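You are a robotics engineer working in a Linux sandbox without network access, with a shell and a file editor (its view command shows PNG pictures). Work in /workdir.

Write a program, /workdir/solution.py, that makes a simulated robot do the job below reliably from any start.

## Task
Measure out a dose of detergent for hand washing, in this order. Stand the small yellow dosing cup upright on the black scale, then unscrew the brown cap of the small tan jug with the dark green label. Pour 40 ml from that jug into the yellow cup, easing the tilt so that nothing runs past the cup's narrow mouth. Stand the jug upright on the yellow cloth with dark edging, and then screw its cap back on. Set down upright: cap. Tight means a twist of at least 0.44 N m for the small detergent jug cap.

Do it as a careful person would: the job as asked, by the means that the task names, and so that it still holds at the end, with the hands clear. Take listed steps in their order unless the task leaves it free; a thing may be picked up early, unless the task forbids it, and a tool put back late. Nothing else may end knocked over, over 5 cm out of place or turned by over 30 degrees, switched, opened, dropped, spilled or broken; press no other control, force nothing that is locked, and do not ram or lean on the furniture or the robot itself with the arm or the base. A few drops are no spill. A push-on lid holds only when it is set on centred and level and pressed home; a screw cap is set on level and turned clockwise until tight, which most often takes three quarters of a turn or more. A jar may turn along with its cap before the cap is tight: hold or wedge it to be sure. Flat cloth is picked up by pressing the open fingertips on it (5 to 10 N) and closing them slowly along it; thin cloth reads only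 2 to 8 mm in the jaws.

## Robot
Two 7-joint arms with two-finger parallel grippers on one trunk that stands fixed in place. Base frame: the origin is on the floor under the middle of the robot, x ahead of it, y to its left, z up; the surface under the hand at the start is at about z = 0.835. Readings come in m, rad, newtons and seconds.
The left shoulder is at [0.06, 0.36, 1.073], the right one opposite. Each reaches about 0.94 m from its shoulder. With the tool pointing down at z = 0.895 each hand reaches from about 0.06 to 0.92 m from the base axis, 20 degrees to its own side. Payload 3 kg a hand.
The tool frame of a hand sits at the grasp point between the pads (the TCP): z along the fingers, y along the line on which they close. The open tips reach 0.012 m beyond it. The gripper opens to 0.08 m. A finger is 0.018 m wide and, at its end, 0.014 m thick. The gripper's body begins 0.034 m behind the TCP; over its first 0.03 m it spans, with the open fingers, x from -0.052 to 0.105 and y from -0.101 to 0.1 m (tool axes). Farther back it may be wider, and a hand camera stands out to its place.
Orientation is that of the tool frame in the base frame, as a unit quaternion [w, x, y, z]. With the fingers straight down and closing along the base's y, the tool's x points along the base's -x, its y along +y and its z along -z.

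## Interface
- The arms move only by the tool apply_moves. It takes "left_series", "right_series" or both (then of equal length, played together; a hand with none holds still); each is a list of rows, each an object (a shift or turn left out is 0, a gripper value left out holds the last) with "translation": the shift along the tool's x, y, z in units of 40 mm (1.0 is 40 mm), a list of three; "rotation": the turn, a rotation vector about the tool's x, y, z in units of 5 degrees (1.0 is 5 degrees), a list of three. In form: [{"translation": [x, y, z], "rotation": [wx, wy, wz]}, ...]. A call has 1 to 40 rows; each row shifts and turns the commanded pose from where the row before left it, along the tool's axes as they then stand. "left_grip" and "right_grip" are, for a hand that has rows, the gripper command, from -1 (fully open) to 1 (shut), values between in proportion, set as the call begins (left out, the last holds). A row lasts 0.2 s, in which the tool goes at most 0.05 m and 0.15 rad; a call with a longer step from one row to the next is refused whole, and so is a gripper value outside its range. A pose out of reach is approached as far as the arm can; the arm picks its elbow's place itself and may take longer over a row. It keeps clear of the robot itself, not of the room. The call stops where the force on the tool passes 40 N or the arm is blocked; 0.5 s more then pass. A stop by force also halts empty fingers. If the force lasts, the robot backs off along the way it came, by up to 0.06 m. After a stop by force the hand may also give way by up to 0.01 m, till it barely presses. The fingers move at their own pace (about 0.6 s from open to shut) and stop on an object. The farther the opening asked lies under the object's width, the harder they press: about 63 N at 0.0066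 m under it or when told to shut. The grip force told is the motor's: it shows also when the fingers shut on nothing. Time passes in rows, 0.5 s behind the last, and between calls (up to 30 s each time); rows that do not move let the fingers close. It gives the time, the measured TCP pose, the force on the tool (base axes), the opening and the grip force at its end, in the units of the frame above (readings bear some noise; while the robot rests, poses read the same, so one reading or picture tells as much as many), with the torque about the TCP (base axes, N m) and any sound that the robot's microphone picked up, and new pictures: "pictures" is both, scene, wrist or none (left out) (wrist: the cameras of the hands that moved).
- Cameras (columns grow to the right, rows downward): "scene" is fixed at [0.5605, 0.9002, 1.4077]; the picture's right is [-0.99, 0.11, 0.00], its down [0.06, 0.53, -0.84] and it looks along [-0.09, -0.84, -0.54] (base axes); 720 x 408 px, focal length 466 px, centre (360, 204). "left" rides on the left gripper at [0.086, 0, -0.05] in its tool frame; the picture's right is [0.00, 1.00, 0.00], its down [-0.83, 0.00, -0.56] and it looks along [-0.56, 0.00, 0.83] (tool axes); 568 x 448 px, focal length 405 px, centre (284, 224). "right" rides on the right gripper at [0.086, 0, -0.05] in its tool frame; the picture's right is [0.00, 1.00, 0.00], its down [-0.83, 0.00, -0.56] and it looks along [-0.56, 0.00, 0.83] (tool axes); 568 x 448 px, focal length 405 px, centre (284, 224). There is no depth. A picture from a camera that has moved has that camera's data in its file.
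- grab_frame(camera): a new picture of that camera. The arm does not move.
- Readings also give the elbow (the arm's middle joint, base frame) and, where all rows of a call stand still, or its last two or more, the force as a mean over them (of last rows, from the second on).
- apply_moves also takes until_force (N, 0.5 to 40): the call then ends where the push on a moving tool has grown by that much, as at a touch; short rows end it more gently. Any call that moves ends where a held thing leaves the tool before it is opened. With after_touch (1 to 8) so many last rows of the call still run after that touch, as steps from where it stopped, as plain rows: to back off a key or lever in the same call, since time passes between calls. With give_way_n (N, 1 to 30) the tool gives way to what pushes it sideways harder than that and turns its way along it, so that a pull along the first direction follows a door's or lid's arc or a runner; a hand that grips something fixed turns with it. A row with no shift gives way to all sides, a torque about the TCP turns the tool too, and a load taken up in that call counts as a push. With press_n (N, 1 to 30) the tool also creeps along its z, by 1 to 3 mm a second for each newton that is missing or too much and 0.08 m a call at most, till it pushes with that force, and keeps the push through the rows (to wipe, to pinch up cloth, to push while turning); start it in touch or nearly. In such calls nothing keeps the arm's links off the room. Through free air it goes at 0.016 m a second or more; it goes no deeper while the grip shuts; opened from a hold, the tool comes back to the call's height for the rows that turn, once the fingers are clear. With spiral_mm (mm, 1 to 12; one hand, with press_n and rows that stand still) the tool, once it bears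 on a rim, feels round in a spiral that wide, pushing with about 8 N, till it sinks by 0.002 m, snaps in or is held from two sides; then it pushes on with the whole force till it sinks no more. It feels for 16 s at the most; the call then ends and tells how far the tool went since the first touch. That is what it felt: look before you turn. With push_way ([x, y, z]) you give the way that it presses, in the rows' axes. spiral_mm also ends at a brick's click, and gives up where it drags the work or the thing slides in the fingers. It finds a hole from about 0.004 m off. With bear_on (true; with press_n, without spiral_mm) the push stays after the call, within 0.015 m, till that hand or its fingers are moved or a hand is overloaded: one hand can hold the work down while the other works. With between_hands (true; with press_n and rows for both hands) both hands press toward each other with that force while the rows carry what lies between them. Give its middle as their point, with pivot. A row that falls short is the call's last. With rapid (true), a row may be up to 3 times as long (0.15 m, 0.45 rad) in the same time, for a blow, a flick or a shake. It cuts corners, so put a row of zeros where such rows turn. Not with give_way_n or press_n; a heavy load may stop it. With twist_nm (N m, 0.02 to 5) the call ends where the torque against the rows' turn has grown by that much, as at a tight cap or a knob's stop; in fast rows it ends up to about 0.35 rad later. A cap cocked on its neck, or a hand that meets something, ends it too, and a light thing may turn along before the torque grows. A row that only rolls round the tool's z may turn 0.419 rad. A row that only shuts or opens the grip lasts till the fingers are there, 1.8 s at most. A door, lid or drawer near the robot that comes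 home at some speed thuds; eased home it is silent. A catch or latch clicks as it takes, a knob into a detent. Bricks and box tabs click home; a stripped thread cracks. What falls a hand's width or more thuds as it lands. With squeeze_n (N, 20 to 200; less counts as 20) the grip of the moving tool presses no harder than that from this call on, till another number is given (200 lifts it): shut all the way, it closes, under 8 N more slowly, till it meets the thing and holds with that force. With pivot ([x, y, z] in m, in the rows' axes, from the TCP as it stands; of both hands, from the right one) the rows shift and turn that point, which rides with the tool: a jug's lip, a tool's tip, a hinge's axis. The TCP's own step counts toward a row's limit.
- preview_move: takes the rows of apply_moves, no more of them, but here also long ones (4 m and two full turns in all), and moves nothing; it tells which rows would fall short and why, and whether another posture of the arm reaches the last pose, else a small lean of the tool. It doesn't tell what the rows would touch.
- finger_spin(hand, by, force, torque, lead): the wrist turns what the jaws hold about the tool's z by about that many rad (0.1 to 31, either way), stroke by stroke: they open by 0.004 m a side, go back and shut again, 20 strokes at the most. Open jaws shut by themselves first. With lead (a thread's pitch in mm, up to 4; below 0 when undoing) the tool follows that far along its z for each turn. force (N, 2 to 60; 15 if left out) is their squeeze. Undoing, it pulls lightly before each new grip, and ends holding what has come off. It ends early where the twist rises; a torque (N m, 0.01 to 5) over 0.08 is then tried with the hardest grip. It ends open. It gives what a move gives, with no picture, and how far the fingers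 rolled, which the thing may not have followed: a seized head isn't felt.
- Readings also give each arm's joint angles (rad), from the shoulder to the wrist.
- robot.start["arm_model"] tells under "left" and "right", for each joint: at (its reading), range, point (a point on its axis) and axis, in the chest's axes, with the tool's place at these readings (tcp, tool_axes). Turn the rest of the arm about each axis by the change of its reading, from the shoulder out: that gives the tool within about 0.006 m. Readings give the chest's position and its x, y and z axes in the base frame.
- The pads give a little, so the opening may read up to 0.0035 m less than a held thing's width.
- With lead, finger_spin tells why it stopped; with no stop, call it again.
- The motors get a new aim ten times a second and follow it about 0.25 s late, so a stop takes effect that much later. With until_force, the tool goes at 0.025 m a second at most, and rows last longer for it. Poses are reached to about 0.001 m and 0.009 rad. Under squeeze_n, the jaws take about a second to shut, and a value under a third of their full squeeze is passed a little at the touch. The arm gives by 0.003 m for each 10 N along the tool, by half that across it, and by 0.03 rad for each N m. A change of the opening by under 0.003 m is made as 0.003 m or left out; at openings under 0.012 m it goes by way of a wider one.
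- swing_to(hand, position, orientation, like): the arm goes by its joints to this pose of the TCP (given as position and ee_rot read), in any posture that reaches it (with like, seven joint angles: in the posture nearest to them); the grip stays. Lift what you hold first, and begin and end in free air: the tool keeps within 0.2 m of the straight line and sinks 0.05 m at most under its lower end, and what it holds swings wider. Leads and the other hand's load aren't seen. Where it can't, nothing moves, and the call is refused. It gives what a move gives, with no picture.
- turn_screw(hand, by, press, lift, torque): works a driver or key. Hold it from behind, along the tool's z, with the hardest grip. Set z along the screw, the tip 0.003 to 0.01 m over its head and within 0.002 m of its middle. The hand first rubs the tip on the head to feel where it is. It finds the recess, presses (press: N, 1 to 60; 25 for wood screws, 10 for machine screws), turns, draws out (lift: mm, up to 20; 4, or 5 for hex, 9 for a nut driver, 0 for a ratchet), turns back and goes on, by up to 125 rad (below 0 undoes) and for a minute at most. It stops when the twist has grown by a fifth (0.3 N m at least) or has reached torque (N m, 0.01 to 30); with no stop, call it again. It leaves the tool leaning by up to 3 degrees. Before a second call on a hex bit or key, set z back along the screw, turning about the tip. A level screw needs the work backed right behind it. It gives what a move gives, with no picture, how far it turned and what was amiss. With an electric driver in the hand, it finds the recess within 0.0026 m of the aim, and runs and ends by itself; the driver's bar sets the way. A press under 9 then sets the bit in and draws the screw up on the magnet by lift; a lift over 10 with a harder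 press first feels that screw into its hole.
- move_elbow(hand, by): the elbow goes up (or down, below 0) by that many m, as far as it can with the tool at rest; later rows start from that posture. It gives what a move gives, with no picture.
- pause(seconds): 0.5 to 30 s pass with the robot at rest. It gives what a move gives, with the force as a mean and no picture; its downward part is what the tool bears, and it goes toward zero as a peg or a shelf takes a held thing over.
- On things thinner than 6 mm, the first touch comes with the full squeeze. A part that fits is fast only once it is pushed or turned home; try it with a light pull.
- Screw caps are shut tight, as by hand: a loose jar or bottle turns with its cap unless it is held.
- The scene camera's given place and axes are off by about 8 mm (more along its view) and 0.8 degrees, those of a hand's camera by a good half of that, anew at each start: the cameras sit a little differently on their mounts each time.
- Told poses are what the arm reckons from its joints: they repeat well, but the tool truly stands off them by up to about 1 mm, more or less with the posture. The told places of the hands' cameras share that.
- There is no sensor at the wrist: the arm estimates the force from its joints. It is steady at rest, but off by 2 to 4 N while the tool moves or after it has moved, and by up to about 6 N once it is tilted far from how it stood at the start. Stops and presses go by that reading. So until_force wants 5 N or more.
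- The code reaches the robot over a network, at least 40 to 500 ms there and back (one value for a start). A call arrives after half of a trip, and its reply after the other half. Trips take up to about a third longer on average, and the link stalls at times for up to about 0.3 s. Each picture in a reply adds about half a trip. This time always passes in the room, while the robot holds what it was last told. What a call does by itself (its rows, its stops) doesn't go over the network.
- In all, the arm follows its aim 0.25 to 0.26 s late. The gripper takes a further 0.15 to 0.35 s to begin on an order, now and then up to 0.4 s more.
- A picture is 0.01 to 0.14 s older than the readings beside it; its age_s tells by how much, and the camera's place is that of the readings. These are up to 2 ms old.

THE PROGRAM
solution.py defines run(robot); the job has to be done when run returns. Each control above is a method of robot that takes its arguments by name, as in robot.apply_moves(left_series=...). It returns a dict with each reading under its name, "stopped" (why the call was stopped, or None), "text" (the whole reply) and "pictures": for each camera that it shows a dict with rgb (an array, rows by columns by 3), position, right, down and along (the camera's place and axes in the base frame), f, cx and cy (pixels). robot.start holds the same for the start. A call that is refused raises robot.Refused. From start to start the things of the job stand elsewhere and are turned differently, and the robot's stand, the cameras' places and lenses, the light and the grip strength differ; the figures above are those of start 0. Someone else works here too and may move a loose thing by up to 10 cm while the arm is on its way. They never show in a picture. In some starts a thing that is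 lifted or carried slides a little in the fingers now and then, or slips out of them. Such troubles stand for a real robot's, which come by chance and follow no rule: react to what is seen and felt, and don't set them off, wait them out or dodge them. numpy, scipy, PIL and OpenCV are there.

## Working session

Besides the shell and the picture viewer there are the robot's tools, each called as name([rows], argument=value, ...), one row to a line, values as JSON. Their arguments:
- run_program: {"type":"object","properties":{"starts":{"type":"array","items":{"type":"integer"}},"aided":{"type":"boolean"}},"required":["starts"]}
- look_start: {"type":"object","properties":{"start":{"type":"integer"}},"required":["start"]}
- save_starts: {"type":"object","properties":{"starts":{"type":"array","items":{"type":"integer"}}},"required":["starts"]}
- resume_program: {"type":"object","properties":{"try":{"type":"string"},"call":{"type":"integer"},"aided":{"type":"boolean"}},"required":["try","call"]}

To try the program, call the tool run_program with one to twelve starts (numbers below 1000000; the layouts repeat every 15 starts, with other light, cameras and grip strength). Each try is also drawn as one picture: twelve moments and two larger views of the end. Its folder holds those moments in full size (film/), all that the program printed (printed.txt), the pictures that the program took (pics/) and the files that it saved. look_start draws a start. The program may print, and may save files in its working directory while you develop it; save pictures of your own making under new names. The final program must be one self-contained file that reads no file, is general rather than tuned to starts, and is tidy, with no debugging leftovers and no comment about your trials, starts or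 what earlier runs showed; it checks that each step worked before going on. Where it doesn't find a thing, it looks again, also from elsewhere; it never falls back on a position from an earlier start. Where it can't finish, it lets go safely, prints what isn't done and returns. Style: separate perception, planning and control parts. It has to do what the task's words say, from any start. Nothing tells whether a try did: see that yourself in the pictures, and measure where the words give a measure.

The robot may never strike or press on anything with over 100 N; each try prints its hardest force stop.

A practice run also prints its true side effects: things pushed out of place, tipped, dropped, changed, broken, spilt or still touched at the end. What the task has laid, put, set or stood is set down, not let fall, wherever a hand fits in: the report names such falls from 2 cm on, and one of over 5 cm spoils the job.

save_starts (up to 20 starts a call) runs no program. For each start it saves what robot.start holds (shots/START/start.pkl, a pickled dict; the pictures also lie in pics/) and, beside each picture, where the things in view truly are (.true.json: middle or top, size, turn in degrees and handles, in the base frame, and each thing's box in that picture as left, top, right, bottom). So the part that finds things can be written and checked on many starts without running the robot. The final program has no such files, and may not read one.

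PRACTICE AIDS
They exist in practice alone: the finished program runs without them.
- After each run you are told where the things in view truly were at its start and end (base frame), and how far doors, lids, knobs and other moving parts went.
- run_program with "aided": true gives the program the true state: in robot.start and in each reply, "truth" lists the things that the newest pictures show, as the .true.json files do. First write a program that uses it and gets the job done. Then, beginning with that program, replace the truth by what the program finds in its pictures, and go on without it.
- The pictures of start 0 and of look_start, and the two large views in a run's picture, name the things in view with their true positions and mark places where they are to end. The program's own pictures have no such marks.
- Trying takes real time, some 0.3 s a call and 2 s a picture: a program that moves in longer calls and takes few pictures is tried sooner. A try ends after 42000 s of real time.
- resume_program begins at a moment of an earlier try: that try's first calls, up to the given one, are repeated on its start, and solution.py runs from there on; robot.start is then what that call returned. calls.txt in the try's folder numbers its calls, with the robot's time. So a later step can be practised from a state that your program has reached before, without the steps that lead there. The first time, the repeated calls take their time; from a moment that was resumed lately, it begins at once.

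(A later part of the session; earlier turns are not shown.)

```bash
cd /workdir/dev; sed -n 1,260p p7_job.py
```

```text
DOSE_ML, DOSE_SLACK_ML, GRAMS_PER_ML = 40, 3, 1.05
CAP_TWIST = 0.6  # N m, a safe way past tight
THREAD_MM = 3
ATTEMPTS, MOST_POURS = 5, 40


class Job:
    """The steps of the job. Each looks at how things stand, so it can be begun again after a trouble."""

    def __init__(self, robot):
        self.left, self.right = Arm(robot, "left"), Arm(robot, "right")
        self.scale = Thing("scale", SCALE_LOOK)
        self.jug = Thing("jug", SHUT_JUG_LOOK, SHUT_JUG_GRIP)
        self.cup = Thing("cup", CUP_LOOK, CUP_GRIP, side_lean=86)
        self.cap = Thing("cap", CAP_LOOK, CAP_GRIP, side_lean=97)
        self.cloth = None
        self.reader = DisplayReader()
        self.dosing, self.tilt = None, 0

    # ------------------------------------------------------------------------ looking

    def room_for(self, thing):
        things = [self.jug, self.cup] + [self.cap] * (not self.cap_is_on)
        return Room(self.scale.pose, self.cloth, [other for other in things if other is not thing and other.located])

    def make_way_for(self, arm):
        """Park the other hand, unless it holds the jug."""
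        other = self.right if arm is self.left else self.left
        if other.held is not self.jug:
            other.park()

    def search(self, arm, name, last, finder):
        """Look about the place where a thing was last, then along the counter. Gives the find and the pictures."""
        self.make_way_for(arm)
        for place in ([last.p, last.p] if last else []) + SEARCH_PLACES[arm.side]:
            views = [arm.look_from(pose) for pose in looks_around(arm.side, place, bool(arm.held))]
            found = finder(views, place, 0.2)
            if found:
                return found, views
        raise Trouble(f"the {name} wasn't found")

    def seek(self, arm, thing):
        thing.pose, views = self.search(arm, thing.name, thing.pose, lambda views, *area: find(views, thing, *area))
        thing.located = True
        return views

    def seek_cloth(self):
        self.cloth, _ = self.search(self.right, "cloth", self.cloth, find_cloth)

    def locate(self, arm, thing):
        """Make sure that a thing's pose is known; the scale is checked in the same pictures as the cup."""
        if not thing.located:
            views = self.seek(arm, thing)
            if thing is self.cup and views[1].shows(self.scale.pose(PAN_AT), 80) and not self.recognise(views, self.scale):
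                self.seek(arm, self.scale)
        if thing is self.jug and thing.pose.lean > 20:
            raise Trouble("the jug doesn't stand upright")

    @staticmethod
    def recognise(views, thing, spread=None):
        """Make a thing's pose exact; gives whether it is seen about where it should be."""
        seen = confirm(views, thing.look, thing.pose, level_spread(thing, thing.pose) if spread is None else spread)
        thing.pose, thing.located = seen or thing.pose, seen is not None
        return thing.located

    def close_in(self, arm, thing, plan):
        """Go toward a grip and keep looking at the thing on the way. Gives the last stretch, for the thing as it then lies."""
        for _ in range(4):
            self.locate(arm, thing)
            hovers, stretch = ([thing.pose.inv() @ pose for pose in poses] for poses in plan())
            for hover in hovers:
                (arm.travel if hover is hovers[0] else arm.move)(thing.pose @ hover)
                if not self.recognise([arm.look()], thing):
                    break
            else:
                return [thing.pose @ pose for pose in stretch]
            arm.withdraw()
        raise Trouble(f"the {thing.name} couldn't be made out from near by")

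    def look_at_neck(self):
        """Make the jug's pose exact, and that of the cap if it sits on the neck."""
        jug, cap = self.jug, self.cap
        views = [self.right.look_from(pose) for pose in looks_at_neck(jug.pose)]
        on_neck = None if cap.holder else confirm(views, CAP_LOOK, jug.pose @ Pose(CAP_SEAT * UP), SITS_ON_NECK)
        cap.located = bool(cap.holder or on_neck)
        if on_neck:
            cap.pose = on_neck
            for view in views:
                view.cover(CAP, on_neck)
        seen = confirm(views, OPEN_JUG_LOOK, jug.pose, STANDS_LEANING)
        if seen is None:
            self.release_jug()
            raise Trouble("the jug isn't where the left hand should hold it")
        jug.pose = seen
        self.note_cap(on_neck is not None)

    @property
    def cap_is_on(self):
        return self.jug.look is SHUT_JUG_LOOK

    def note_cap(self, is_on):
        self.jug.look, self.jug.grip = (SHUT_JUG_LOOK, SHUT_JUG_GRIP) if is_on else (OPEN_JUG_LOOK, OPEN_JUG_GRIP)

    def cap_sits_within(self, height):
        """Whether the cap was seen level on the neck, at most this far above its seat."""
        on_jug = self.jug.pose.inv() @ self.cap.pose
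        return on_jug.p[2] < CAP_SEAT + height and on_jug.lean < 8

    # ------------------------------------------------------------------------ handling the cup and the cap

    def hand_for(self, thing, usual):
        """The usual hand, unless the other gets at the thing much better. If it holds the jug, it sets that down."""
        room = self.room_for(thing)
        arm = min((self.left, self.right), key=lambda arm: plan_pick(thing, arm.side, room)[1] + 4 * (arm is not usual))
        if arm.held:
            arm.put_down()
            self.jug.located = False
        return arm

    def fetch(self, arm, thing):
        self.make_way_for(arm)
        way = self.close_in(arm, thing, lambda: approach_along(plan_pick(thing, arm.side, self.room_for(thing))[0]))
        arm.take(thing, way, thing.grip)

    def set_down(self, arm, place):
        thing, room = arm.held, self.room_for(arm.held)
        put = plan_put(thing, place, arm.side, room)
        level = max(arm.pose.p[2], put.p[2]) + 0.018
        across = [within_reach(arm.side, pose.at_height(level)) for pose in (arm.pose, put)]
        if room.is_open_between(*across):
            arm.move(*across, put.raised(0.018), pace=CARRY)
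        else:
            arm.travel(put.raised(0.018))
        if abs(tool_angles(put)[1] - 90) < 25:
            arm.lower(put, force=5)
        else:
            arm.ease_to(put.raised(0.001))
        arm.withdraw()
        thing.located = False

    def stand(self, arm, thing, place):
        """Stand the cup or the cap upright on the place that a function gives, from wherever and however it lies."""
        for _ in range(5):
            if not thing.holder:
                self.locate(arm, thing)
                if stands_at(thing.pose, place()):
                    return
                self.fetch(self.hand_for(thing, arm) if thing is self.cap else arm, thing)
            self.set_down(thing.holder, place())
        raise Trouble(f"the {thing.name} wouldn't stay upright in its place")

    # ------------------------------------------------------------------------ handling the jug

    def jug_stands_at(self, place):
        return stands_at(self.jug.pose, place, 0.02) and abs(wrap(self.jug.pose.yaw - place.yaw)) < 8

    def bring_jug_to(self, place):
        """Carry and turn the jug by its top, in as many goes as the wrist needs."""
        left, jug = self.left, self.jug
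        for _ in range(4):
            if self.jug_stands_at(place):
                return
            self.make_way_for(left)
            left.take(jug, self.close_in(left, jug, lambda: approach_along(plan_top_grip(jug, place, self.room_for(jug)))), jug.grip)
            azimuth = tool_angles(left.pose)[0]
            swing = jug_swing(azimuth, jug.pose, place)
            turning = [on_axis(place, jug.grip.z, azimuth + share * swing) for share in (0, 0.5, 1)]
            level = max(left.pose.p[2], turning[0].p[2]) + 0.036
            left.move(left.pose.at_height(level), turning[0].at_height(level), *(pose.raised(0.02) for pose in turning[1:]), pace=CARRY)
            left.lower(turning[-1], force=7)
            left.withdraw()
            jug.pose = standing(jug.pose.p, place.p[2], jug.pose.yaw)
        raise Trouble("the jug couldn't be turned into place")

    def hold_jug(self, place=None):
        """Have the jug in the left hand by its flanks: at this place, or else wherever the hand can get at them."""
        left, jug = self.left, self.jug

        def is_ready():
            return self.jug_stands_at(place) if place else flanks_are_open(jug.pose, self.room_for(jug))

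        for _ in range(4):
            if left.grip is FLANK_GRIP:
                return
            self.make_way_for(left)
            self.locate(left, jug)
            if not is_ready():
                self.bring_jug_to(place or opening_place(self.scale.pose, self.cloth))
            way = self.close_in(left, jug, lambda: approach_flanks(jug.pose))
            if is_ready():
                left.take(jug, way, FLANK_GRIP)
        raise Trouble("the jug didn't stay where it could be held")

    def release_jug(self):
        self.make_way_for(self.left)
        self.left.withdraw()
        self.jug.located = False

    def carry_jug(self, goal, height):
        """Carry the jug by its flanks till it hangs this far above a goal."""
        if self.right.held:
            self.right.travel(cap_aside(self.cloth))
        route = [*jug_route(self.jug.pose, goal, self.cup.pose), goal.raised(height)]
        self.left.move(*(pose @ self.jug.in_holder.inv() for pose in route), pace=BRIMFUL)

    def lift_jug_aside(self):
        self.hold_jug()
        place = waiting_place(self.scale.pose)
        if self.jug.pose.gap(place.raised(0.018))[0] > 0.01:
            self.carry_jug(place, 0.018)

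    def tilt_to(self, *tilts):
        """Go through tilts. They go on from the goal of the last call, so that small steps add up."""
        left = self.left
        poses = [pouring_tool(tilt, self.cup.pose, self.scale.pose, self.jug.in_holder) for tilt in tilt_steps([self.tilt, *tilts])]
        start, self.tilt = left.goal if self.tilt and left.pose.gap(left.goal)[0] < 0.008 else left.pose, tilts[-1]
        stopped = left.follow(poses, TILTING, start)
        if stopped or left.pose.gap(left.goal)[0] > 0.008:
            self.tilt = self.jug.pose.lean
            raise Trouble(f"the jug didn't follow its tilt. {stopped}")

    # ------------------------------------------------------------------------ pouring

    def take_up_watch(self):
        """Put the right camera where it reads the scale."""
        for pose in watching_poses(self.scale.pose):
            with suppress(FellShort):
                self.right.travel(pose.shifted([-0.02, -0.1, 0]))
                self.right.move(pose)
            if self.reader.read(self.right.look(), self.scale.pose) is not None:
                return
        self.scale.located = self.cup.located = False
        raise Trouble("the display can't be read")

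    def weigh(self):
        """The weight once it has stopped rising, and the last picture."""
        last = None
        for _ in range(8):
            view = self.right.look()
            weight = self.reader.read(view, self.scale.pose)
            if None not in (weight, last) and last - weight in (0, 1):
                return weight, view
            last = weight
            self.left.wait(1.5)
        raise Trouble("the display doesn't come to rest")

    def aim_holds(self, view):
        """Whether the cup stands where it did and the jug sits in the jaws as it did; if it has slid, that is noted."""
        cup = confirm([view], CUP_LOOK, self.cup.pose, STANDS_ROUND)
        if cup is None or cup.apart(self.cup.pose) > 0.012:
            self.cup.located = False
            raise Trouble("the cup isn't seen where it was put")
        jug = confirm([view], OPEN_JUG_LOOK, self.jug.pose, IN_JAWS, self.left.pose)
        if jug is None or np.linalg.norm(jug(POUR_POINT) - self.jug.pose(POUR_POINT)) < 0.007 and jug.gap(self.jug.pose)[1] < 2.5:
            return True
        self.jug.pose = jug
        return False
```

```bash
cd /workdir/dev; sed -n 261,500p p7_job.py
```

```text
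    def pour_stream(self):
        """Ease the tilt up till the dose is near or something is amiss, then tilt back till the stream stops."""
        dosing = self.dosing
        dosing.fall_back()
        while dosing.wants_stream:
            self.tilt_to(dosing.next_tilt())
            view = self.right.look()
            weight = self.reader.read(view, self.scale.pose)
            if not dosing.is_plausible(weight):
                break
            dosing.note(weight)
            if dosing.wants_stream and not self.aim_holds(view):
                break
        self.tilt_to(dosing.rest_tilt)

    def pour_dose(self):
        """Pour by stream and by dips, and weigh after each."""
        weight, view = self.weigh()
        dosing = self.dosing = self.dosing or Dosing(DOSE_ML * GRAMS_PER_ML, weight)
        dosing.note(weight, at_rest=True)
        for _ in range(MOST_POURS):
            if dosing.is_over:
                return
            if not self.aim_holds(view):
                dosing.fall_back()
            if dosing.wants_stream:
                self.pour_stream()
                weight, view = self.weigh()
                dosing.note(weight, at_rest=True)
            else:
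                self.tilt_to(*dosing.next_dip())
                weight, view = self.weigh()
                dosing.note_dip(weight)
        raise Trouble("the pour doesn't get on")

    # ------------------------------------------------------------------------ handling the cap on the neck

    def grip_cap_on_neck(self):
        crown = Pose(self.cap.pose(CAP_GRIP.z * UP), self.jug.pose.R)
        self.right.shut_on("cap", approach_along(on_axis(crown, 0, 5))[1], SHUT_JUG_GRIP)

    def take_cap_off(self):
        right, cap = self.right, self.cap
        self.grip_cap_on_neck()
        if not any("come off" in right.spin(-9, torque=1.5, lead_mm=-THREAD_MM) for _ in range(3)):
            raise Trouble("the cap didn't come off")
        cap.pose = right.pose @ Pose(CAP_GRIP.z * UP, tool_axes(0))
        right.note_hold(cap, CAP_GRIP)
        right.play([{}], right_grip=1, squeeze_n=CAP_GRIP.squeeze)
        if not right.ease_to(backed_off(right.pose, 0.025), force=12):
            right.withdraw()
            raise Trouble("the cap still hangs on the neck")
        self.note_cap(False)
        right.travel(cap_aside(self.cloth))

    def set_cap_on_neck(self):
        right, cap = self.right, self.cap
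        self.look_at_neck()
        right.move(on_axis(self.jug.pose, NECK_TOP + 0.015, 5, cap.in_holder), within=0.002)
        right.lower(on_axis(self.jug.pose, CAP_SEAT + 0.004, 5, cap.in_holder))
        if not self.cap_sits_within(0.007):
            right.play([{}] * 3, press_n=8, spiral_mm=6, push_way=(-cap.in_holder.R[:, 2]).tolist())
        self.leave_cap_on_neck()

    def tighten_cap(self):
        self.grip_cap_on_neck()
        self.right.play([{}] * 3, press_n=8)
        if not any("rose to the torque" in self.right.spin(12, CAP_TWIST, THREAD_MM) for _ in range(3)):
            raise Trouble("the cap doesn't get tight")
        self.leave_cap_on_neck()

    def leave_cap_on_neck(self):
        self.right.withdraw()
        self.look_at_neck()
        if not self.cap_is_on:
            raise Trouble("the cap isn't seen on the neck")

    # ------------------------------------------------------------------------ the steps

    def survey(self):
        views = []
        for arm in (self.right, self.left):
            self.make_way_for(arm)
            own = [arm.look_from(camera_at(*spot)) for spot in OVERVIEW[arm.side]]
            arm.camera.calibrate(own)
            views += own
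        for thing in (self.scale, self.jug, self.cup):
            thing.pose = find(views, thing, *WORKSPACE)
            thing.located = thing.pose is not None
            if not thing.located:
                self.seek(self.left, thing)
        self.cloth = find_cloth(views, *WORKSPACE)
        if self.cloth is None:
            self.seek_cloth()

    def cup_onto_scale(self):
        self.make_way_for(self.left)
        self.stand(self.left, self.cup, lambda: Pose(self.scale.pose(PAN_AT)))

    def unscrew(self):
        if self.right.held:
            return
        self.hold_jug(opening_place(self.scale.pose, self.cloth))
        self.look_at_neck()
        if self.cap_is_on:
            self.take_cap_off()
        elif self.cap.pose is None:
            self.note_cap(True)
            raise Trouble("the cap isn't seen on the jug")

    def set_cap_aside(self):
        self.lift_jug_aside()
        self.stand(self.right, self.cap, lambda: cap_place(self.scale.pose, self.cloth))
        self.lift_jug_aside()

    def pour(self):
        for thing in (self.scale, self.cup):
            self.locate(self.right, thing)
        if not stands_at(self.cup.pose, Pose(self.scale.pose(PAN_AT))):
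            self.left.put_down()
            self.cup_onto_scale()
        self.lift_jug_aside()
        self.left.command("move_elbow", hand="left", by=0.15)
        self.tilt_to(Dosing.FIRST_TILT)
        self.take_up_watch()
        self.pour_dose()
        self.tilt_to(0)
        self.dosing.note(self.weigh()[0], at_rest=True)
        if self.dosing.poured < (DOSE_ML - DOSE_SLACK_ML) * GRAMS_PER_ML:
            raise Trouble(f"only {self.dosing.poured} g have come out")

    def jug_onto_cloth(self):
        """The cap is picked up first, since the jug would leave the hand no room for that; unless it is on the neck by now."""
        left, right, jug = self.left, self.right, self.jug
        if not right.held and (self.cap_is_on or self.jug_stands_at(resting_place(self.cloth))):
            self.hold_jug(resting_place(self.cloth))
            self.look_at_neck()
            if self.cap_is_on:
                return
        self.lift_jug_aside()
        self.seek_cloth()
        if not right.held:
            self.set_cap_aside()
            self.fetch(right, self.cap)
        place = resting_place(self.cloth)
        self.carry_jug(place, 0.018)
        left.lower(place @ jug.in_holder.inv(), force=7)
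        left.open()
        self.look_at_neck()
        left.take(jug, [jug.pose @ SIDE_GRIP], FLANK_GRIP)
        if not self.jug_stands_at(place):
            raise Trouble("the jug didn't stand upright on the cloth")

    def screw_cap_on(self):
        if not (self.right.held and self.left.held and self.jug_stands_at(resting_place(self.cloth))):
            self.jug_onto_cloth()
        if not self.cap_is_on:
            self.set_cap_on_neck()
        if self.cap_sits_within(0.008):
            self.tighten_cap()
            if self.cap_sits_within(0.004):
                return
        self.take_cap_off()
        raise Trouble("the cap sat askew")

    def check_result(self):
        """See with free hands that jug and cup stand as they should, and put them right if they don't."""
        self.release_jug()
        self.locate(self.left, self.jug)
        self.bring_jug_to(resting_place(self.cloth))
        self.cup.located = False
        self.cup_onto_scale()

    # ------------------------------------------------------------------------ troubles

    def recover(self):
        """Bring the hands to a state from which any step can begin."""
        if self.left.grip is FLANK_GRIP and self.tilt:
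            self.tilt_to(0)
        self.tilt = 0
        if self.left.held is self.jug and self.left.grip is not FLANK_GRIP:
            self.left.put_down()
            self.jug.located = False
        if not self.right.held:
            self.right.withdraw()
        if not self.left.held:
            self.make_way_for(self.left)
            self.left.withdraw()

    def attempt(self, step):
        """Do a step, with new tries after troubles; gives whether it is done."""
        for count in range(ATTEMPTS):
            try:
                if count:
                    self.recover()
                step()
                return True
            except Trouble as trouble:
                print(f"Trouble: {trouble}")
        return False

    def let_go(self):
        """Set down whatever is still held, and take the hands away."""
        with suppress(Trouble):
            self.recover()
            self.make_way_for(self.left)
        for arm in (self.left, self.right):
            with suppress(Trouble):
                if arm.held is self.cap:
                    self.set_down(arm, cap_place(self.scale.pose, self.cloth))
            with suppress(Trouble):
                arm.put_down()
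                arm.park()


def run(robot):
    job = Job(robot)
    to_do = {
        "find the things": job.survey,
        "stand the cup on the scale": job.cup_onto_scale,
        "unscrew the cap": job.unscrew,
        "set the cap down upright": job.set_cap_aside,
        f"pour {DOSE_ML} ml": job.pour,
        "stand the jug on the cloth": job.jug_onto_cloth,
        "screw the cap back on": job.screw_cap_on,
        "check the result": job.check_result,
    }
    for name, step in list(to_do.items()):
        if not job.attempt(step):
            break
        del to_do[name]
    job.let_go()
    if job.dosing:
        poured = job.dosing.poured / GRAMS_PER_ML
        print(f"The scale shows {job.dosing.poured} g more than with the empty cup: {poured:.1f} ml.")
        if poured > DOSE_ML + DOSE_SLACK_ML:
            to_do[f"keep the dose to {DOSE_ML} ml"] = None
    print("Not done: " + "; ".join(to_do) + "." if to_do else "The job is done.")
```

```bash
cd /workdir/dev; cat x3.py; cat hook.py
```

```text
# ---- dev harness: lets the cap fall from several heights to see where it ends
def _drops(self):
    right,cap=self.right,self.cap
    k=int(abs(_R.start['right_position'][0]*1e4)); rng=np.random.default_rng(k)
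    while TESTS:
        self.set_cap_aside()
        self.fetch(right,cap)
        where,h=TESTS.pop(0)
        p=self.cloth.p+[0.01,-0.005,0] if where=='cloth' else cap_place(self.scale.pose,self.cloth).p
        R=turn(heading(rng.uniform(0,360)),6)@tool_axes(5)
        right.travel(within_reach('right',Pose([p[0],p[1],p[2]+0.032+h],R)))
        at=right.pose.p.copy(); right.open(); cap.located=False; right.wait(3); right.withdraw(); right.park()
        r=_R.grab_frame(camera='scene'); t=_R.truth.get('small detergent jug cap')
        if t is None:
            self.locate(right,cap); t=dict(centre=cap.pose(0.021*UP),tilt=round(cap.pose.lean))
        print('DROP',where,h,'at',at[:2].round(3),'moved',(np.array(t['centre'][:2])-at[:2]).round(3),'z',round(t['centre'][2],3),'tilt',t['tilt'],flush=True)
    self.set_cap_aside()
Job.pour=_drops
Job.jug_onto_cloth=Job.screw_cap_on=Job.check_result=lambda self:None
TESTS=[('cloth',.18),('cloth',.18),('counter',.02),('cloth',.18),('counter',.05),('cloth',.1),('cloth',.18),('counter',.1),('counter',.18),('counter',.18)]


# ---- dev hook
import pickle as _pk, traceback as _tb
_LOG=dict(views=[],events=[],calls=[]); _T={}
def _note(r):
    if isinstance(r.get('truth'),list):
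        return {t['name']:t for t in r['truth'] if t['name'] in('dosing cap','small detergent jug','small detergent jug cap','powder scale','microfibre cloth')}
    return {}
def _where(n=3): return [f.name for f in _tb.extract_stack() if f.filename.endswith('solution.py') and f.name not in('<module>','<listcomp>','<genexpr>','<lambda>','run','attempt','_where','_lookh','g','f','confirm','find','_check','command','play','follow')][-n:]
class _Rob:
    def __init__(s,r): s._r=r; s.start=r.start; s.Refused=r.Refused; s.n=0; s.t=0
    def __getattr__(s,name):
        def f(**k):
            r=getattr(s._r,name)(**k); s.n+=1; s.t=r.get('t',s.t)
            s.truth=_note(r); _T.update(s.truth)
            _LOG['calls'].append((s.n,name,{a:(len(b) if a.endswith('series') else b) for a,b in k.items()},{**{a:b for a,b in r.items() if a not in('pictures','truth','text')},'where':_where(9)}))
            odd={a:b for a,b in r.items() if 'sound' in a or 'hear' in a}
            if odd or (r.get('stopped') and 'until_force' not in k and name!='finger_spin'): print('  call',s.n,name,r.get('t'),r.get('stopped'),odd,_where())
            return r
        return f
_look=Arm.look
def _lookh(self):
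    self._id=len(_LOG['views'])
    v=_look(self); v.id=self._id; v.truth=self.robot.truth
    _LOG['views'].append(dict(side=self.side,gap=v.gap,truth=v.truth,call=self.robot.n,step=_where(9),readings={a:b for a,b in self.readings.items() if a not in('pictures','truth','text')},covered=v.covered))
    return v
Arm.look=_lookh
def _name(look): return [n for n in('CUP_LOOK','CAP_LOOK','OPEN_JUG_LOOK','SHUT_JUG_LOOK','SCALE_LOOK') if globals()[n] is look][0]
_MID={'CUP_LOOK':('dosing cap',[0,0,.0285]),'CAP_LOOK':('small detergent jug cap',[0,0,.021]),'SCALE_LOOK':('powder scale',[.085,0,.009])}
def _check(kind,name,views,r,args):
    ids=[getattr(v,'id',len(_LOG['views'])) for v in views]
    _LOG['events'].append((kind,name,ids,[(x.p,x.R) if isinstance(x,Pose) else x for x in args],r and (r.p,r.R),_where(9)))
    T={}
    for v in views: T.update(getattr(v,'truth',None) or _R.truth)
    key,mid=_MID.get(name,('small detergent jug',[.018,0,.088])); t=T.get(key)
    if r is None: print('  none:',kind,name,'v',ids[-1],_where(2),t and (t['centre'],t['tilt'])); return
    if t is None: return
    e=(r(np.array(mid))-t['centre'])*1e3; ey=0 if name[:3] in('CUP','CAP') or t['tilt']>20 else wrap(r.yaw-t['yaw']-90*('SCALE' in name))
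    if np.linalg.norm(e)>(7 if 'aim_holds' in _where(9) else 3.5) or abs(ey)>4 or abs(r.lean-t['tilt'])>5: print('  off:',kind,name,'v',ids[-1],e.round(1).tolist(),round(float(ey),1),'lean',round(float(r.lean),1),t['tilt'],_where(2))
_find,_confirm,_fc=find,confirm,find_cloth
def find(views,thing,*a):
    r=_find(views,thing,*a); _check('find',_name(thing.look),views,r,a); return r
def confirm(views,look,*a):
    r=_confirm(views,look,*a); _check('confirm',_name(look),views,r,a); return r
def find_cloth(views,*a):
    r=_fc(views,*a); t=_T.get('microfibre cloth'); _LOG['events'].append(('cloth','cloth',[v.id for v in views],a,r and (r.p,cv2.convexHull(r.points[:,:2].astype(np.float32))),_where(9)))
    if r is None or t and np.linalg.norm((r.p-t['centre'])[:2]-[-.02,.014])>0.006: print('  cloth',r and r.p.round(3),t and t['centre'])
    return r
_read=DisplayReader.read
def _readh(self,view,scale):
    r=_read(self,view,scale); _LOG.setdefault('reads',[]).append((view.id,r,_J.tilt,_R.t,(scale.p,scale.R))); return r
DisplayReader.read=_readh
_cal=Camera.calibrate
def _calh(self,views):
    r=_cal(self,views); _LOG.setdefault('cams',{})[_LOG['views'][views[0].id]['side']]=(self.mount.p,self.mount.R,self.white); return r
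Camera.calibrate=_calh
_att=Job.attempt
def _atth(self,step):
    global _J; _J=self
    r=_att(self,step); _LOG.setdefault('steps',[]).append((step.__name__,_R.n,_R.t)); return r
Job.attempt=_atth
_run=run
def run(robot):
    global _R; _R=_Rob(robot)
    try: _run(_R)
    finally:
        _pk.dump(_LOG,open('log.pkl','wb')); print('steps',[(n,round(t)) for _,n,t in _LOG.get('steps',[])])
```

```bash
cd /workdir/dev; cat mock.py; cat m5.py flt.py; cat lg.py sl.py v1.py ds.py t13.py; ls /workdir /workdir/tries 2>/dev/null | head -80
```

```text
# offline logic/reach check with a kinematic stand-in for the robot.  mock.py [-f seed_count] N...
import sys
import kin as K
exec(open('/workdir/dev/ds.py').read())
class Refused(Exception): pass
SH={'cup':CUP,'cap':CAP,'jug':JUG}; SOL={n:solid(s,0.006) for n,s in SH.items()}
HSUB=HAND[::3]
class Mock:
    Refused=Refused
    def __init__(s,n,seed=None):
        s.o=start_poses(n); s.o['cap']=s.o['jug'].raised(CAP_SEAT); s.cap='tight'
        st=pickle.load(open(f'/workdir/shots/{n%15}/start.pkl','rb'))
        s.k={h:K.Arm(h) for h in('left','right')}; s.q={h:np.array(st[h+'_joint angles']) for h in s.k}
        s.P={h:Pose(st[h+'_position'],Rotation.from_quat(np.roll(st[h+'_ee_rot'],-1)).as_matrix()) for h in s.k}
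        for h in s.k: s.q[h],_=s.k[h].ik(s.P[h].p,s.P[h].R,s.q[h])
        s.gap={h:0.08 for h in s.k}; s.held={h:None for h in s.k}; s.t=0; s.n=0; s.ml=0; s.onset=74; s.minmargin={h:9 for h in s.k}; s.minhand=9; s.said=set()
        s.rng=np.random.default_rng(seed); s.events=[]; s.heldrows={}
        s.start=s.reply(None)
    def say(s,*a):
        key=(a[0],tuple(where()))
        if key not in s.said: s.said.add(key); print('   MOCK',*a,where())
    def reply(s,stopped,**k):
        r={'t':round(s.t,1),'stopped':stopped,'text':'',**k}
        for h in s.k:
            r[h+'_position']=s.P[h].p.copy(); r[h+'_ee_rot']=np.roll(Rotation.from_matrix(s.P[h].R).as_quat(),1); r[h+'_finger_gap']=s.gap[h]; r[h+'_joint angles']=s.q[h].copy()
            r[h+'_contact_force']=r[h+'_mean force']=r[h+'_torque']=np.zeros(3)
        return r
    def support(s,p):
        if np.all(np.abs(s.o['scale'].inv()(p)[:2]-[SCALE_MIDDLE,0])<SCALE_HALF): return COUNTER_Z+SCALE_HEIGHT
        return COUNTER_Z+0.012*(np.linalg.norm((p-s.o['cloth'].p)[:2])<0.07)
    def over_neck(s): return s.cap=='off' and np.linalg.norm(s.o['jug'].inv()(s.o['cap'].p)[:2])<0.006 and s.o['cap'].p[2]>0.95 and s.o['cap'].lean<15
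    def tick(s,dt):
        s.t+=dt
        if s.cap=='off' and s.o['jug'].lean>30:
            ex=s.o['jug'].lean-s.onset-s.ml/7
            st=getattr(s,'stall',None)
            if st and s.ml>=st[0]:
                if s.o['jug'].lean<s.onset+s.ml/7+st[1]: ex=0
                else: s.stall=None; s.onset-=1.5
            if ex>0:
                if np.linalg.norm((s.o['jug'](POUR_POINT)-s.o['cup'].p)[:2])>0.02: s.say('SPILL')
                s.ml+=min(dt*0.7,1)*ex*7
    def carry(s,h):
        if s.held[h]:
            n,rel=s.held[h]; s.o[n]=s.P[h]@rel
            if s.cap!='off' and n=='jug': s.o['cap']=s.o['jug']@Pose((CAP_SEAT+0.003*(s.cap=='loose'))*UP)
    def step(s,h,P,q):
        pref=np.array([q[0],0.2,0,1.6,0,1.4,-0.785])
        return s.k[h].ik(P.p,P.R,q,it=25,pref=pref,k=0.04)
    def rest(s,n,lean=None,shift=(0,0),yaw=None):
        p=s.o[n]; mid=p(np.vstack(SH[n]).mean(0)) if n!='jug' else p.p; mid=mid+[*shift,0]
        if lean is None: lean=0 if p.lean<(35 if n!='cup' else 25) else 180 if p.lean>150 else {'cup':86,'cap':97,'jug':90}[n]
        if yaw is None: yaw=p.yaw if lean in(0,180) else bearing(p.R[:,2])
        s.o[n]=standing(mid,s.support(mid),yaw)@TH[n].resting_at(lean)
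        if n=='jug' and s.cap!='off': s.o['cap']=s.o['jug']@Pose((CAP_SEAT+0.003*(s.cap=='loose'))*UP)
    def setgrip(s,h,g):
        if g>0.9 and not s.held[h]:
            P=s.P[h]; s.gap[h]=0.0
            for n,pt,w,tol in(('cup',.035*UP,.0543,.03),('cap',.03*UP,.0296,.022),('jug',SIDE_GRIP.p,.0608,.025),('jug',.172*UP,.029,.01)):
                if np.linalg.norm(s.o[n](pt)-P.p)<tol:
                    if n=='cap' and s.cap=='tight' and not s.held['left' if h=='right' else 'right']: n='jug'
                    s.gap[h]=w; s.held[h]=(n,P.inv()@s.o[n]); break
        elif g<0.9:
            s.gap[h]=0.04*(1-g)
            if s.held[h]:
                n=s.held[h][0]; s.held[h]=None
                if n=='cap' and s.over_neck(): s.cap='loose'; s.o['cap']=s.o['jug']@Pose((CAP_SEAT+.003)*UP)
                elif not(n=='cap' and s.cap!='off'):
                    pts=s.o[n](np.vstack(SH[n])); fall=pts[:,2].min()-s.support(s.o[n].p)
                    if fall>0.006 or s.o[n].lean>6: s.say('dropped',n,round(fall,3),'lean',round(s.o[n].lean))
                    s.rest(n)
    def collide(s,h):
        H=s.P[h](HSUB)
        a,b=(s.P[x](HAND[::7]) for x in s.k); d=cKDTree(a).query(b)[0].min(); s.minhand=min(s.minhand,d)
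        if d<0.02: s.say('hands near',round(d,3))
        if H[:,2].min()>1.12: return
        if s.P[h](HAND)[:,2].min()<COUNTER_Z: s.say('hand in counter')
        loc=s.o['scale'].inv()(H)
        if np.any(np.all(np.abs(loc[:,:2]-[SCALE_MIDDLE,0])<SCALE_HALF,1)&(loc[:,2]<SCALE_HEIGHT)): s.say('hand in scale')
        mine=s.held[h] and s.held[h][0]
        for n in SH:
            if n==mine or (s.cap!='off' and {n,mine}=={'jug','cap'}): continue
            T=cKDTree(s.o[n](SOL[n])); d=T.query(H,distance_upper_bound=0.02)[0].min()
            if d<0.005: s.say('hand hits '+n,round(d,3))
            if mine and {n,mine}!={'jug','cap'} or mine=='jug' and s.cap=='off' and not s.held['right']:
                d=T.query(s.o[mine](SOL[mine]),distance_upper_bound=0.02)[0].min()
                if d<0.008: s.say(mine+' hits '+n,round(d,3))
        if mine=='jug':
            loc=s.o['scale'].inv()(s.o['jug'](SOL['jug']))
            if np.any(np.all(np.abs(loc[:,:2]-[SCALE_MIDDLE,0])<SCALE_HALF+.003,1)&(loc[:,2]<SCALE_HEIGHT+0.008)): s.say('jug hits scale')
    def trouble(s,h):
        for ev in list(s.events):
            if ev[0]=='slip' and s.held[h] and s.held[h][0]==ev[1] and not(ev[1]=='cap' and s.cap!='off'):
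                n=ev[1]; s.heldrows[n]=s.heldrows.get(n,0)+1
                if s.heldrows[n]>=ev[2] and s.o[n].lean<20:
                    s.events.remove(ev); s.held[h]=None; s.gap[h]=0.0
                    if n=='cap' and s.over_neck(): s.cap='loose'; s.o['cap']=s.o['jug']@Pose((CAP_SEAT+.003)*UP)
                    else: s.rest(n,*ev[3:])
                    print('   EVENT slip',n,s.o[n].p.round(2),round(s.o[n].lean),where()); return True
            if ev[0]=='move' and s.n>=ev[2] and not any(x and x[0]==ev[1] for x in s.held.values()):
                s.events.remove(ev); n=ev[1]; s.o[n]=s.o[n].shifted([*ev[3],0])
                if n in SH: s.rest(n)
                print('   EVENT move',n,s.o[n].p.round(2),where())
    def apply_moves(s,**k):
        s.n+=1; stopped=None
        for h in s.k:
            rows=k.get(h+'_series')
            if not rows: continue
            if len(rows)>40: raise Refused('rows')
            if h+'_grip' in k: s.setgrip(h,k[h+'_grip'])
            P=s.P[h]
            for r in rows:
                tr,ro=np.array(r.get('translation',[0,0,0]))*0.04,np.radians(r.get('rotation',[0,0,0]))*5
                if np.linalg.norm(tr)>0.0501 or np.linalg.norm(ro)>0.1501: s.say('long row'); raise Refused('long row')
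                P=P@Pose(tr,exp_rot(ro)); s.q[h],e=s.step(h,P,s.q[h]); s.minmargin[h]=min(s.minmargin[h],s.k[h].margin(s.q[h]))
                s.P[h]=P if e<2e-3 else Pose(*s.k[h].fk(s.q[h])[:2]); s.carry(h); s.tick(0.2); s.collide(h)
                if overreach(h,P)>0.018: s.say('STRETCHED',h,P.p.round(2),round(overreach(h,P),3))
                if s.trouble(h): stopped=f'({h} hand): the held thing left the tool'; break
                if s.held[h] and not(s.held[h][0]=='cap' and s.cap!='off'):
                    n=s.held[h][0]; p=s.o[n]; z=s.support(p.p); low=p(np.vstack(SH[n]))[:,2].min()
                    if n=='cap' and s.over_neck(): z=s.o['jug'].p[2]+CAP_SEAT+0.0034
                    if low<z-0.0005 and (P.R@tr)[2]<0:
                        if 'until_force' not in k: s.say('rammed',n)
                        s.P[h]=s.P[h].raised(z-low); s.carry(h); stopped='force'; break
            if e>2e-3: s.say('short',h,round(e,3),P.p.round(2),np.round(tool_angles(P)),s.q[h].round(1))
        s.tick(0.7)
        return s.reply(stopped)
    def move_elbow(s,**k): return s.reply(None)
    def pause(s,seconds): s.tick(seconds); return s.reply(None)
    def finger_spin(s,hand,by,**k):
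        s.tick(15)
        if by<0:
            s.cap='off'; s.P[hand]=s.P[hand].raised(0.0034)@Pose(R=exp_rot((-3.3-s.q[hand][6])*UP)); s.q[hand][6]=-3.3; s.o['cap']=s.o['jug']@Pose((CAP_SEAT+0.0034)*UP); s.held[hand]=('cap',s.P[hand].inv()@s.o['cap'])
            return s.reply('it has come off its thread and is still held',**{'fingers rolled':-7.2})
        s.cap='tight'; s.held[hand]=None; s.gap[hand]=0.045; s.o['cap']=s.o['jug']@Pose(CAP_SEAT*UP); s.P[hand]=s.P[hand].raised(-0.003)
        return s.reply('the twist at the wrist rose to the torque asked for',**{'fingers rolled':5.4})
    def grab_frame(s,camera):
        s.tick(0.5); C=s.P[camera]@CAMERA_ON_TOOL; s.pics=getattr(s,'pics',0)+1
        return {'pictures':{camera:dict(rgb=np.zeros((448,568,3),np.uint8),f=405,cx=284,cy=224,position=C.p,right=C.R[:,0],down=C.R[:,1],along=C.R[:,2])}}
import traceback
TH={'cup':Thing('cup',CUP_LOOK,side_lean=86),'cap':Thing('cap',CAP_LOOK,side_lean=97),'jug':Thing('jug',OPEN_JUG_LOOK)}
def where(): return [f'{f.name}:{f.lineno}' for f in traceback.extract_stack() if f.filename.endswith('p7_job.py') and f.name not in('run','attempt')][-3:]
def true(look):
    n={id(CUP_LOOK):'cup',id(CAP_LOOK):'cap',id(OPEN_JUG_LOOK):'jug',id(SHUT_JUG_LOOK):'jug',id(SCALE_LOOK):'scale'}[id(look)]
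    return n,M.o[n]
def seen(views,look):
    n,t=true(look); pts=t(np.vstack([p for sh in look.values() for p in sh]))
    return max(v.shows(pts).mean() for v in views)
def find(views,thing,around,radius):
    n,t=true(thing.look)
    if thing.look is SHUT_JUG_LOOK and M.cap=='off' or n=='cap' and M.cap!='off': return None
    return t if seen(views,thing.look)>0.3 and np.abs(t.p[:2]-np.array(around)[:2]).max()<radius else None
def confirm(views,look,pose,spread,*a,**k):
    n,t=true(look); sh=seen(views,look)
    if sh<0.45 and t.gap(pose)[0]<0.015: M.say('little seen',n,round(sh,2))
    if TH.get(n) and TH[n].is_round: t=Pose(t.p,exp_rot(swing_between(pose.R[:,2],t.R[:,2]))@pose.R)
    return t if t.gap(pose)[0]<0.018 and t.gap(pose)[1]<20 else None
def find_cloth(views,around,radius):
    c=M.o['cloth']; return Cloth(c(block([-.09,-.022,.009],[.05,.05,.009])))
def cloth_lies_there(views,cloth): return np.linalg.norm((find_cloth(0,0,0).p-cloth.p)[:2])<0.025
Camera.calibrate=lambda s,v:True
DisplayReader.__init__=lambda s:None
def _read(s,view,scale):
    return int(round(16+M.ml*1.05)) if view.shows(scale(DISPLAY[0])).all() and scale.gap(M.o['scale'])[0]<0.01 else None
DisplayReader.read=_read
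def go(n,events=(),stall=None):
    global M
    M=Mock(n); M.events=list(events); M.stall=stall; print('== start',n,events)
    globals()['print']=lambda *a:None if str(a[0]).startswith(('The scale shows','The job is done')) else __builtins__.print(*a) if hasattr(__builtins__,'print') else __builtins__['print'](*a)
    run(M)
    print('   end t',round(M.t),'calls',M.n,'pics',M.pics,'ml',round(M.ml,1),'cap',M.cap,'margins',{h:round(float(v),2) for h,v in M.minmargin.items()},'hands',round(M.minhand,3),'jug-cloth',(M.o['jug'].p-M.o['cloth'].p).round(3),'cup',(M.o['cup'].p-M.o['scale'](PAN_AT)).round(3),round(M.o['cup'].lean))
if __name__=='__main__':
    for n in map(int,sys.argv[1:]): go(n)
# m5.py first count : random troubles in the mock
import sys
args=sys.argv[1:]; sys.argv=sys.argv[:1]
exec(open('/workdir/dev/mock.py').read().replace("if __name__=='__main__'","if 0"))
_rest=Mock.rest
def rest(s,n,lean=None,shift=(0,0),yaw=None):
    p0=s.o[n]; rng=s.rng; sh=np.array(shift,float)
    for k in range(60):
        s.o[n]=p0; _rest(s,n,lean,sh,yaw); q=s.o[n].p; sc=s.o['scale'].inv()(q)
        if not np.any(shift) and lean is None: return
        edge=np.max(np.abs(sc[:2]-[SCALE_MIDDLE,0])-SCALE_HALF)
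        ok=-0.03<sc[0]<0.2 and q[1]>s.o['cloth'].p[1]-0.1 and abs(edge)>(0.07 if n=='jug' else 0.035) and all(np.linalg.norm((q-s.o[m].p)[:2])>0.1 for m in('cup','jug','cap') if m!=n and not({m,n}=={'jug','cap'} and s.cap!='off') and not any(x and x[0]==m for x in s.held.values()))
        if ok or n=='jug' and not np.any(shift): return
        sh=np.array(shift)+rng.normal(0,0.004*(k+1),2)
Mock.rest=rest
def case(i):
    r=np.random.default_rng(i); k=r.integers(10); d=lambda m:tuple(np.round(heading(r.uniform(0,360))[:2]*r.uniform(0.01,m),3).tolist()); yaw=int(r.integers(360))
    if k<2: ev=('slip','cup',int(r.integers(3,25)),int(r.choice([0,86,86,180])),d(0.06),yaw)
    elif k<6: ev=('slip','cap',int(r.integers(2,150)),int(r.choice([0,97,97,97,180])),d(0.2),yaw)
    elif k<7: ev=('slip','jug',int(r.integers(3,110)),0)
    else:
        n=str(r.choice(['cup','jug','jug','cap','cloth'])); ev=('move',n,int(r.integers(*{'cup':(12,16),'jug':(19,34),'cap':(45,135),'cloth':(10,130)}[n])),d(0.1))
    return int(r.integers(15)),[ev]
for i in (range(int(args[0]),int(args[0])+int(args[1])) if args[0]!='-' else map(int,args[1:])):
    sys.stdout.write('# %d '%i); sys.stdout.flush()
    try: go(*case(i))
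    except Exception as e: print('CRASH',traceback.format_exc()[-600:])
import sys,re
t=''.join(open(f).read() for f in sys.argv[1:]); n=0
for b in t.split('# ')[1:]:
    n+=1; bad=any(w in b for w in('MOCK','Not done','CRASH')) or b.count('Trouble')>1
    if bad: print('# '+'\n'.join(l[:200] for l in re.sub(r'calls.*ml|margins.*hands','',b).strip().split('\n')))
print(n,'cases')
# lg.py run_dir [from] [to] : calls of a try
import pickle,sys,numpy as np
L=pickle.load(open(f'/workdir/runs/{sys.argv[1]}/log.pkl','rb')); a=int(sys.argv[2]) if len(sys.argv)>2 else 0; b=int(sys.argv[3]) if len(sys.argv)>3 else 9999
for n,name,args,r in L['calls']:
    if not a<=n<=b: continue
    h='left' if 'left_series' in args or args.get('hand')=='left' or args.get('camera')=='left' else 'right'
    if name=='grab_frame': print(n,'pic',h,[i for i,v in enumerate(L['views']) if v['call']==n]); continue
    if name=='preview_move': print(n,name,{k:v for k,v in r.items() if 'short' in k}); continue
    print(n,name[:5],{k.replace('left_','L').replace('right_','R').replace('series',''):v for k,v in args.items()},'t',r.get('t'),r.get(h+'_position'),'F',r.get(h+'_contact_force'),'gap',r.get(h+'_finger_gap'),str(r.get('stopped') or '')[:70],r.get('heard',''))
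# sl.py RUN.. : the calls around each loss of a held thing
import pickle,sys,numpy as np
for run in sys.argv[1:]:
    try: L=pickle.load(open(f'/workdir/runs/{run}/log.pkl','rb'))
    except Exception as e: continue
    if not isinstance(L,dict) or 'calls' not in L: continue
    C=L['calls']
    for i,(n,name,a,r) in enumerate(C):
        if 'left the tool' in str(r.get('stopped')):
            h='left' if '(left' in r['stopped'] else 'right'
            p=[c for c in C[:i] if c[3].get(h+'_position')][-1][3]
            print(run,n,h,a,'t',r['t'],r['stopped'][8:18],'from',p[h+'_position'],'to',r[h+'_position'],'gap',p[h+'_finger_gap'],r[h+'_finger_gap'],'F',p[h+'_gripper_force'],r.get('heard'),r.get('where',[])[-3:])
# v1.py RUN ids... : pictures with the events' fitted outlines
exec(open('/workdir/dev/ds.py').read())
L,view=load(sys.argv[1]); ims=[]
for i in map(int,sys.argv[2:]):
    v=view(i); items=[]
    for e in L['events']:
        if i in e[2] and e[4] is not None:
            if e[0]=='cloth': items.append(([np.c_[e[4][1][:,0],np.full(len(e[4][1]),CLOTH_Z)]],Pose(),(255,0,255)))
            else: items.append((sum(globals()[e[1]].values(),[]),Pose(*e[4]),(0,255,255)))
    im=draw(v,items,z=1,crop=False).copy(); cv2.putText(im,str(i),(5,20),0,0.7,(255,0,0),2); ims.append(im)
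    print(i,v.side,L['views'][i]['step'][-3:],{k[-6:]:(t['centre'],t.get('tilt')) for k,t in v.truth.items() if 'jug' in k})
sheet(ims,W=1720)
import sys,glob,pickle,json,time,os
sys.path.insert(0,'/workdir/dev')
for f in sorted(glob.glob('/workdir/dev/p[0-9]_*.py')): exec(compile(open(f).read(),f,'exec'))
from tab import truth as _truth
def pic(f):
    c=json.load(open(f[:-4]+'.json')); c['rgb']=cv2.imread(f)[...,::-1].copy(); return c
def survey(s,run='011'):
    out={}
    for h in('left','right'):
        cam=Camera(); vs=[View(pic(f),cam,0.08) for f in sorted(glob.glob(f'/workdir/runs/{run}_start{s}/pics/*_{h}.png'))]
        cf=f'/tmp/cal_{run}_{s}_{h}.pkl'
        if os.path.exists(cf): p,R,cam.white=pickle.load(open(cf,'rb')); cam.mount=Pose(p,R)
        else: cam.calibrate(vs); pickle.dump((cam.mount.p,cam.mount.R,cam.white),open(cf,'wb'))
        out[h]=vs
    return out
def poses(T):
    o={}
    if 'dosing cap' in T: o['cup']=standing(T['dosing cap']['centre'],T['dosing cap']['foot_top_z'][0])
    if 'small detergent jug' in T:
        j=T['small detergent jug']; o['jug']=standing(np.array(j['centre'])-0.018*heading(j['yaw']),j['foot_top_z'][0],j['yaw'])
    if 'small detergent jug cap' in T: c=T['small detergent jug cap']; o['cap']=standing(c['centre'],c['foot_top_z'][0])
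    if 'powder scale' in T: o['scale']=standing(T['powder scale']['centre'],COUNTER_Z,T['powder scale']['yaw']+90)@Pose([-0.085,0,0])
    if 'microfibre cloth' in T: o['cloth']=standing(T['microfibre cloth']['centre'],COUNTER_Z)
    return o
def start_poses(s):
    os.chdir('/workdir'); return poses(_truth(s%15))
def draw(v,items,z=2,crop=True,pad=15):
    im=cv2.resize(v.rgb,None,fx=z,fy=z,interpolation=cv2.INTER_CUBIC); allp=[]
    for shape,pose,col in items:
        o=[(q+0.5)*z-0.5 for q in v.outlines(shape,pose)]; allp+=o
        m=paint(o,im.shape[:2]); im[(m-cv2.erode(m,np.ones((3,3))))>0]=col
    if crop:
        P=np.vstack(allp); lo=np.maximum(P.min(0)-pad*z,0).astype(int); hi=np.maximum(P.max(0)+pad*z,lo+5).astype(int); im=im[lo[1]:hi[1],lo[0]:hi[0]]
    return im
def sheet(ims,out='/workdir/view/a.png',W=1900):
    rows=[];cur=[];w=0
    for i in ims:
        if i.size==0: continue
        if i.ndim==2: i=np.dstack([i]*3)
        if w+i.shape[1]>W and cur: rows.append(cur);cur=[];w=0
        cur.append(i[:,:W]);w+=i.shape[1]+2
    rows.append(cur); M=np.zeros((sum(max(i.shape[0] for i in r)+2 for r in rows),W,3),np.uint8);y=0
    for r in rows:
        x=0
        for i in r: M[y:y+i.shape[0],x:x+i.shape[1]]=i;x+=i.shape[1]+2
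        y+=max(i.shape[0] for i in r)+2
    cv2.imwrite(out,M[...,::-1])

def err(a,b,yaw=False):
    if a is None: return '   none   '
    d=(a.p-b.p)*1e3
    return '(%.1f %.1f%s)'%(d[0],d[1],' %.1fd'%wrap(a.yaw-b.yaw) if yaw else '')

def load(r):
    L=pickle.load(open(f'/workdir/runs/{r}/log.pkl','rb')); fs=sorted(f for f in glob.glob(f'/workdir/runs/{r}/pics/*.png') if '/000_' not in f)
    cams={}
    for h,(p,R,w) in L.get('cams',{}).items(): c=Camera(); c.mount=Pose(p,R); c.white=w; cams[h]=c
    def view(i):
        d=L['views'][i]; v=View(pic(fs[i]),cams[d['side']],d['gap']); v.covered=list(d['covered']); v.truth=d['truth']; v.readings=d['readings']; v.side=d['side']; return v
    return L,view
def tool(readings,h): return Pose(readings[h+'_position'],Rotation.from_quat(np.roll(readings[h+'_ee_rot'],-1)).as_matrix())
exec(open('/workdir/dev/ds.py').read())
L,view=load('033_start34')
for n,name,a,r in L['calls']:
    if n in(394,395,396): T=tool(r,'left'); print(n,T.p,np.round(tool_angles(T)),r['left_elbow'],r['left_joint angles'])
for run in('032_start33','032_start34','032_start40','032_start43'):
    L,view=load(run)
    for n,name,a,r in L['calls']:
        if name=='finger_spin': print(run,n,np.round(tool_angles(tool(r,'right'))),r['right_joint angles'][6],r['fingers rolled'],r['strokes'],r['right_elbow'])
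L,view=load('032_start44'); v=view(127)
e=[e for e in L['events'] if e[2]==[127]][0]; P=Pose(*e[3][0])
s,m=fit([v],CAP_LOOK,P,STANDS_TURNED); print(m,coloured_share([v],CAP_LOOK,s),s.gap(P))
s,m=fit([v],CAP_LOOK,P,LIES_ANYHOW); print(m,coloured_share([v],CAP_LOOK,s),s.gap(P),s.lean)
ins=paint(v.outlines(CAP,s),v.rgb.shape[:2])>0; print(np.percentile(v.tones[ins],[5,25,50,75,95],axis=0).round(2))
lk=((v.likeness('cap')+1)*127).astype(np.uint8)
L,view=load('032_start41'); ims=[draw(v,[(CAP,s,(0,255,255))],z=1,crop=False),lk]
for i,r,t,_,sc in L['reads'][:3]:
    ink=display_ink(view(i),Pose(*sc)); ims.append(cv2.resize((255-255*ink/ink.max()).astype(np.uint8),None,fx=4,fy=4))
sheet(ims,W=1500)
/workdir:
dev
pics
runs
shots
solution.py
start0
view
```

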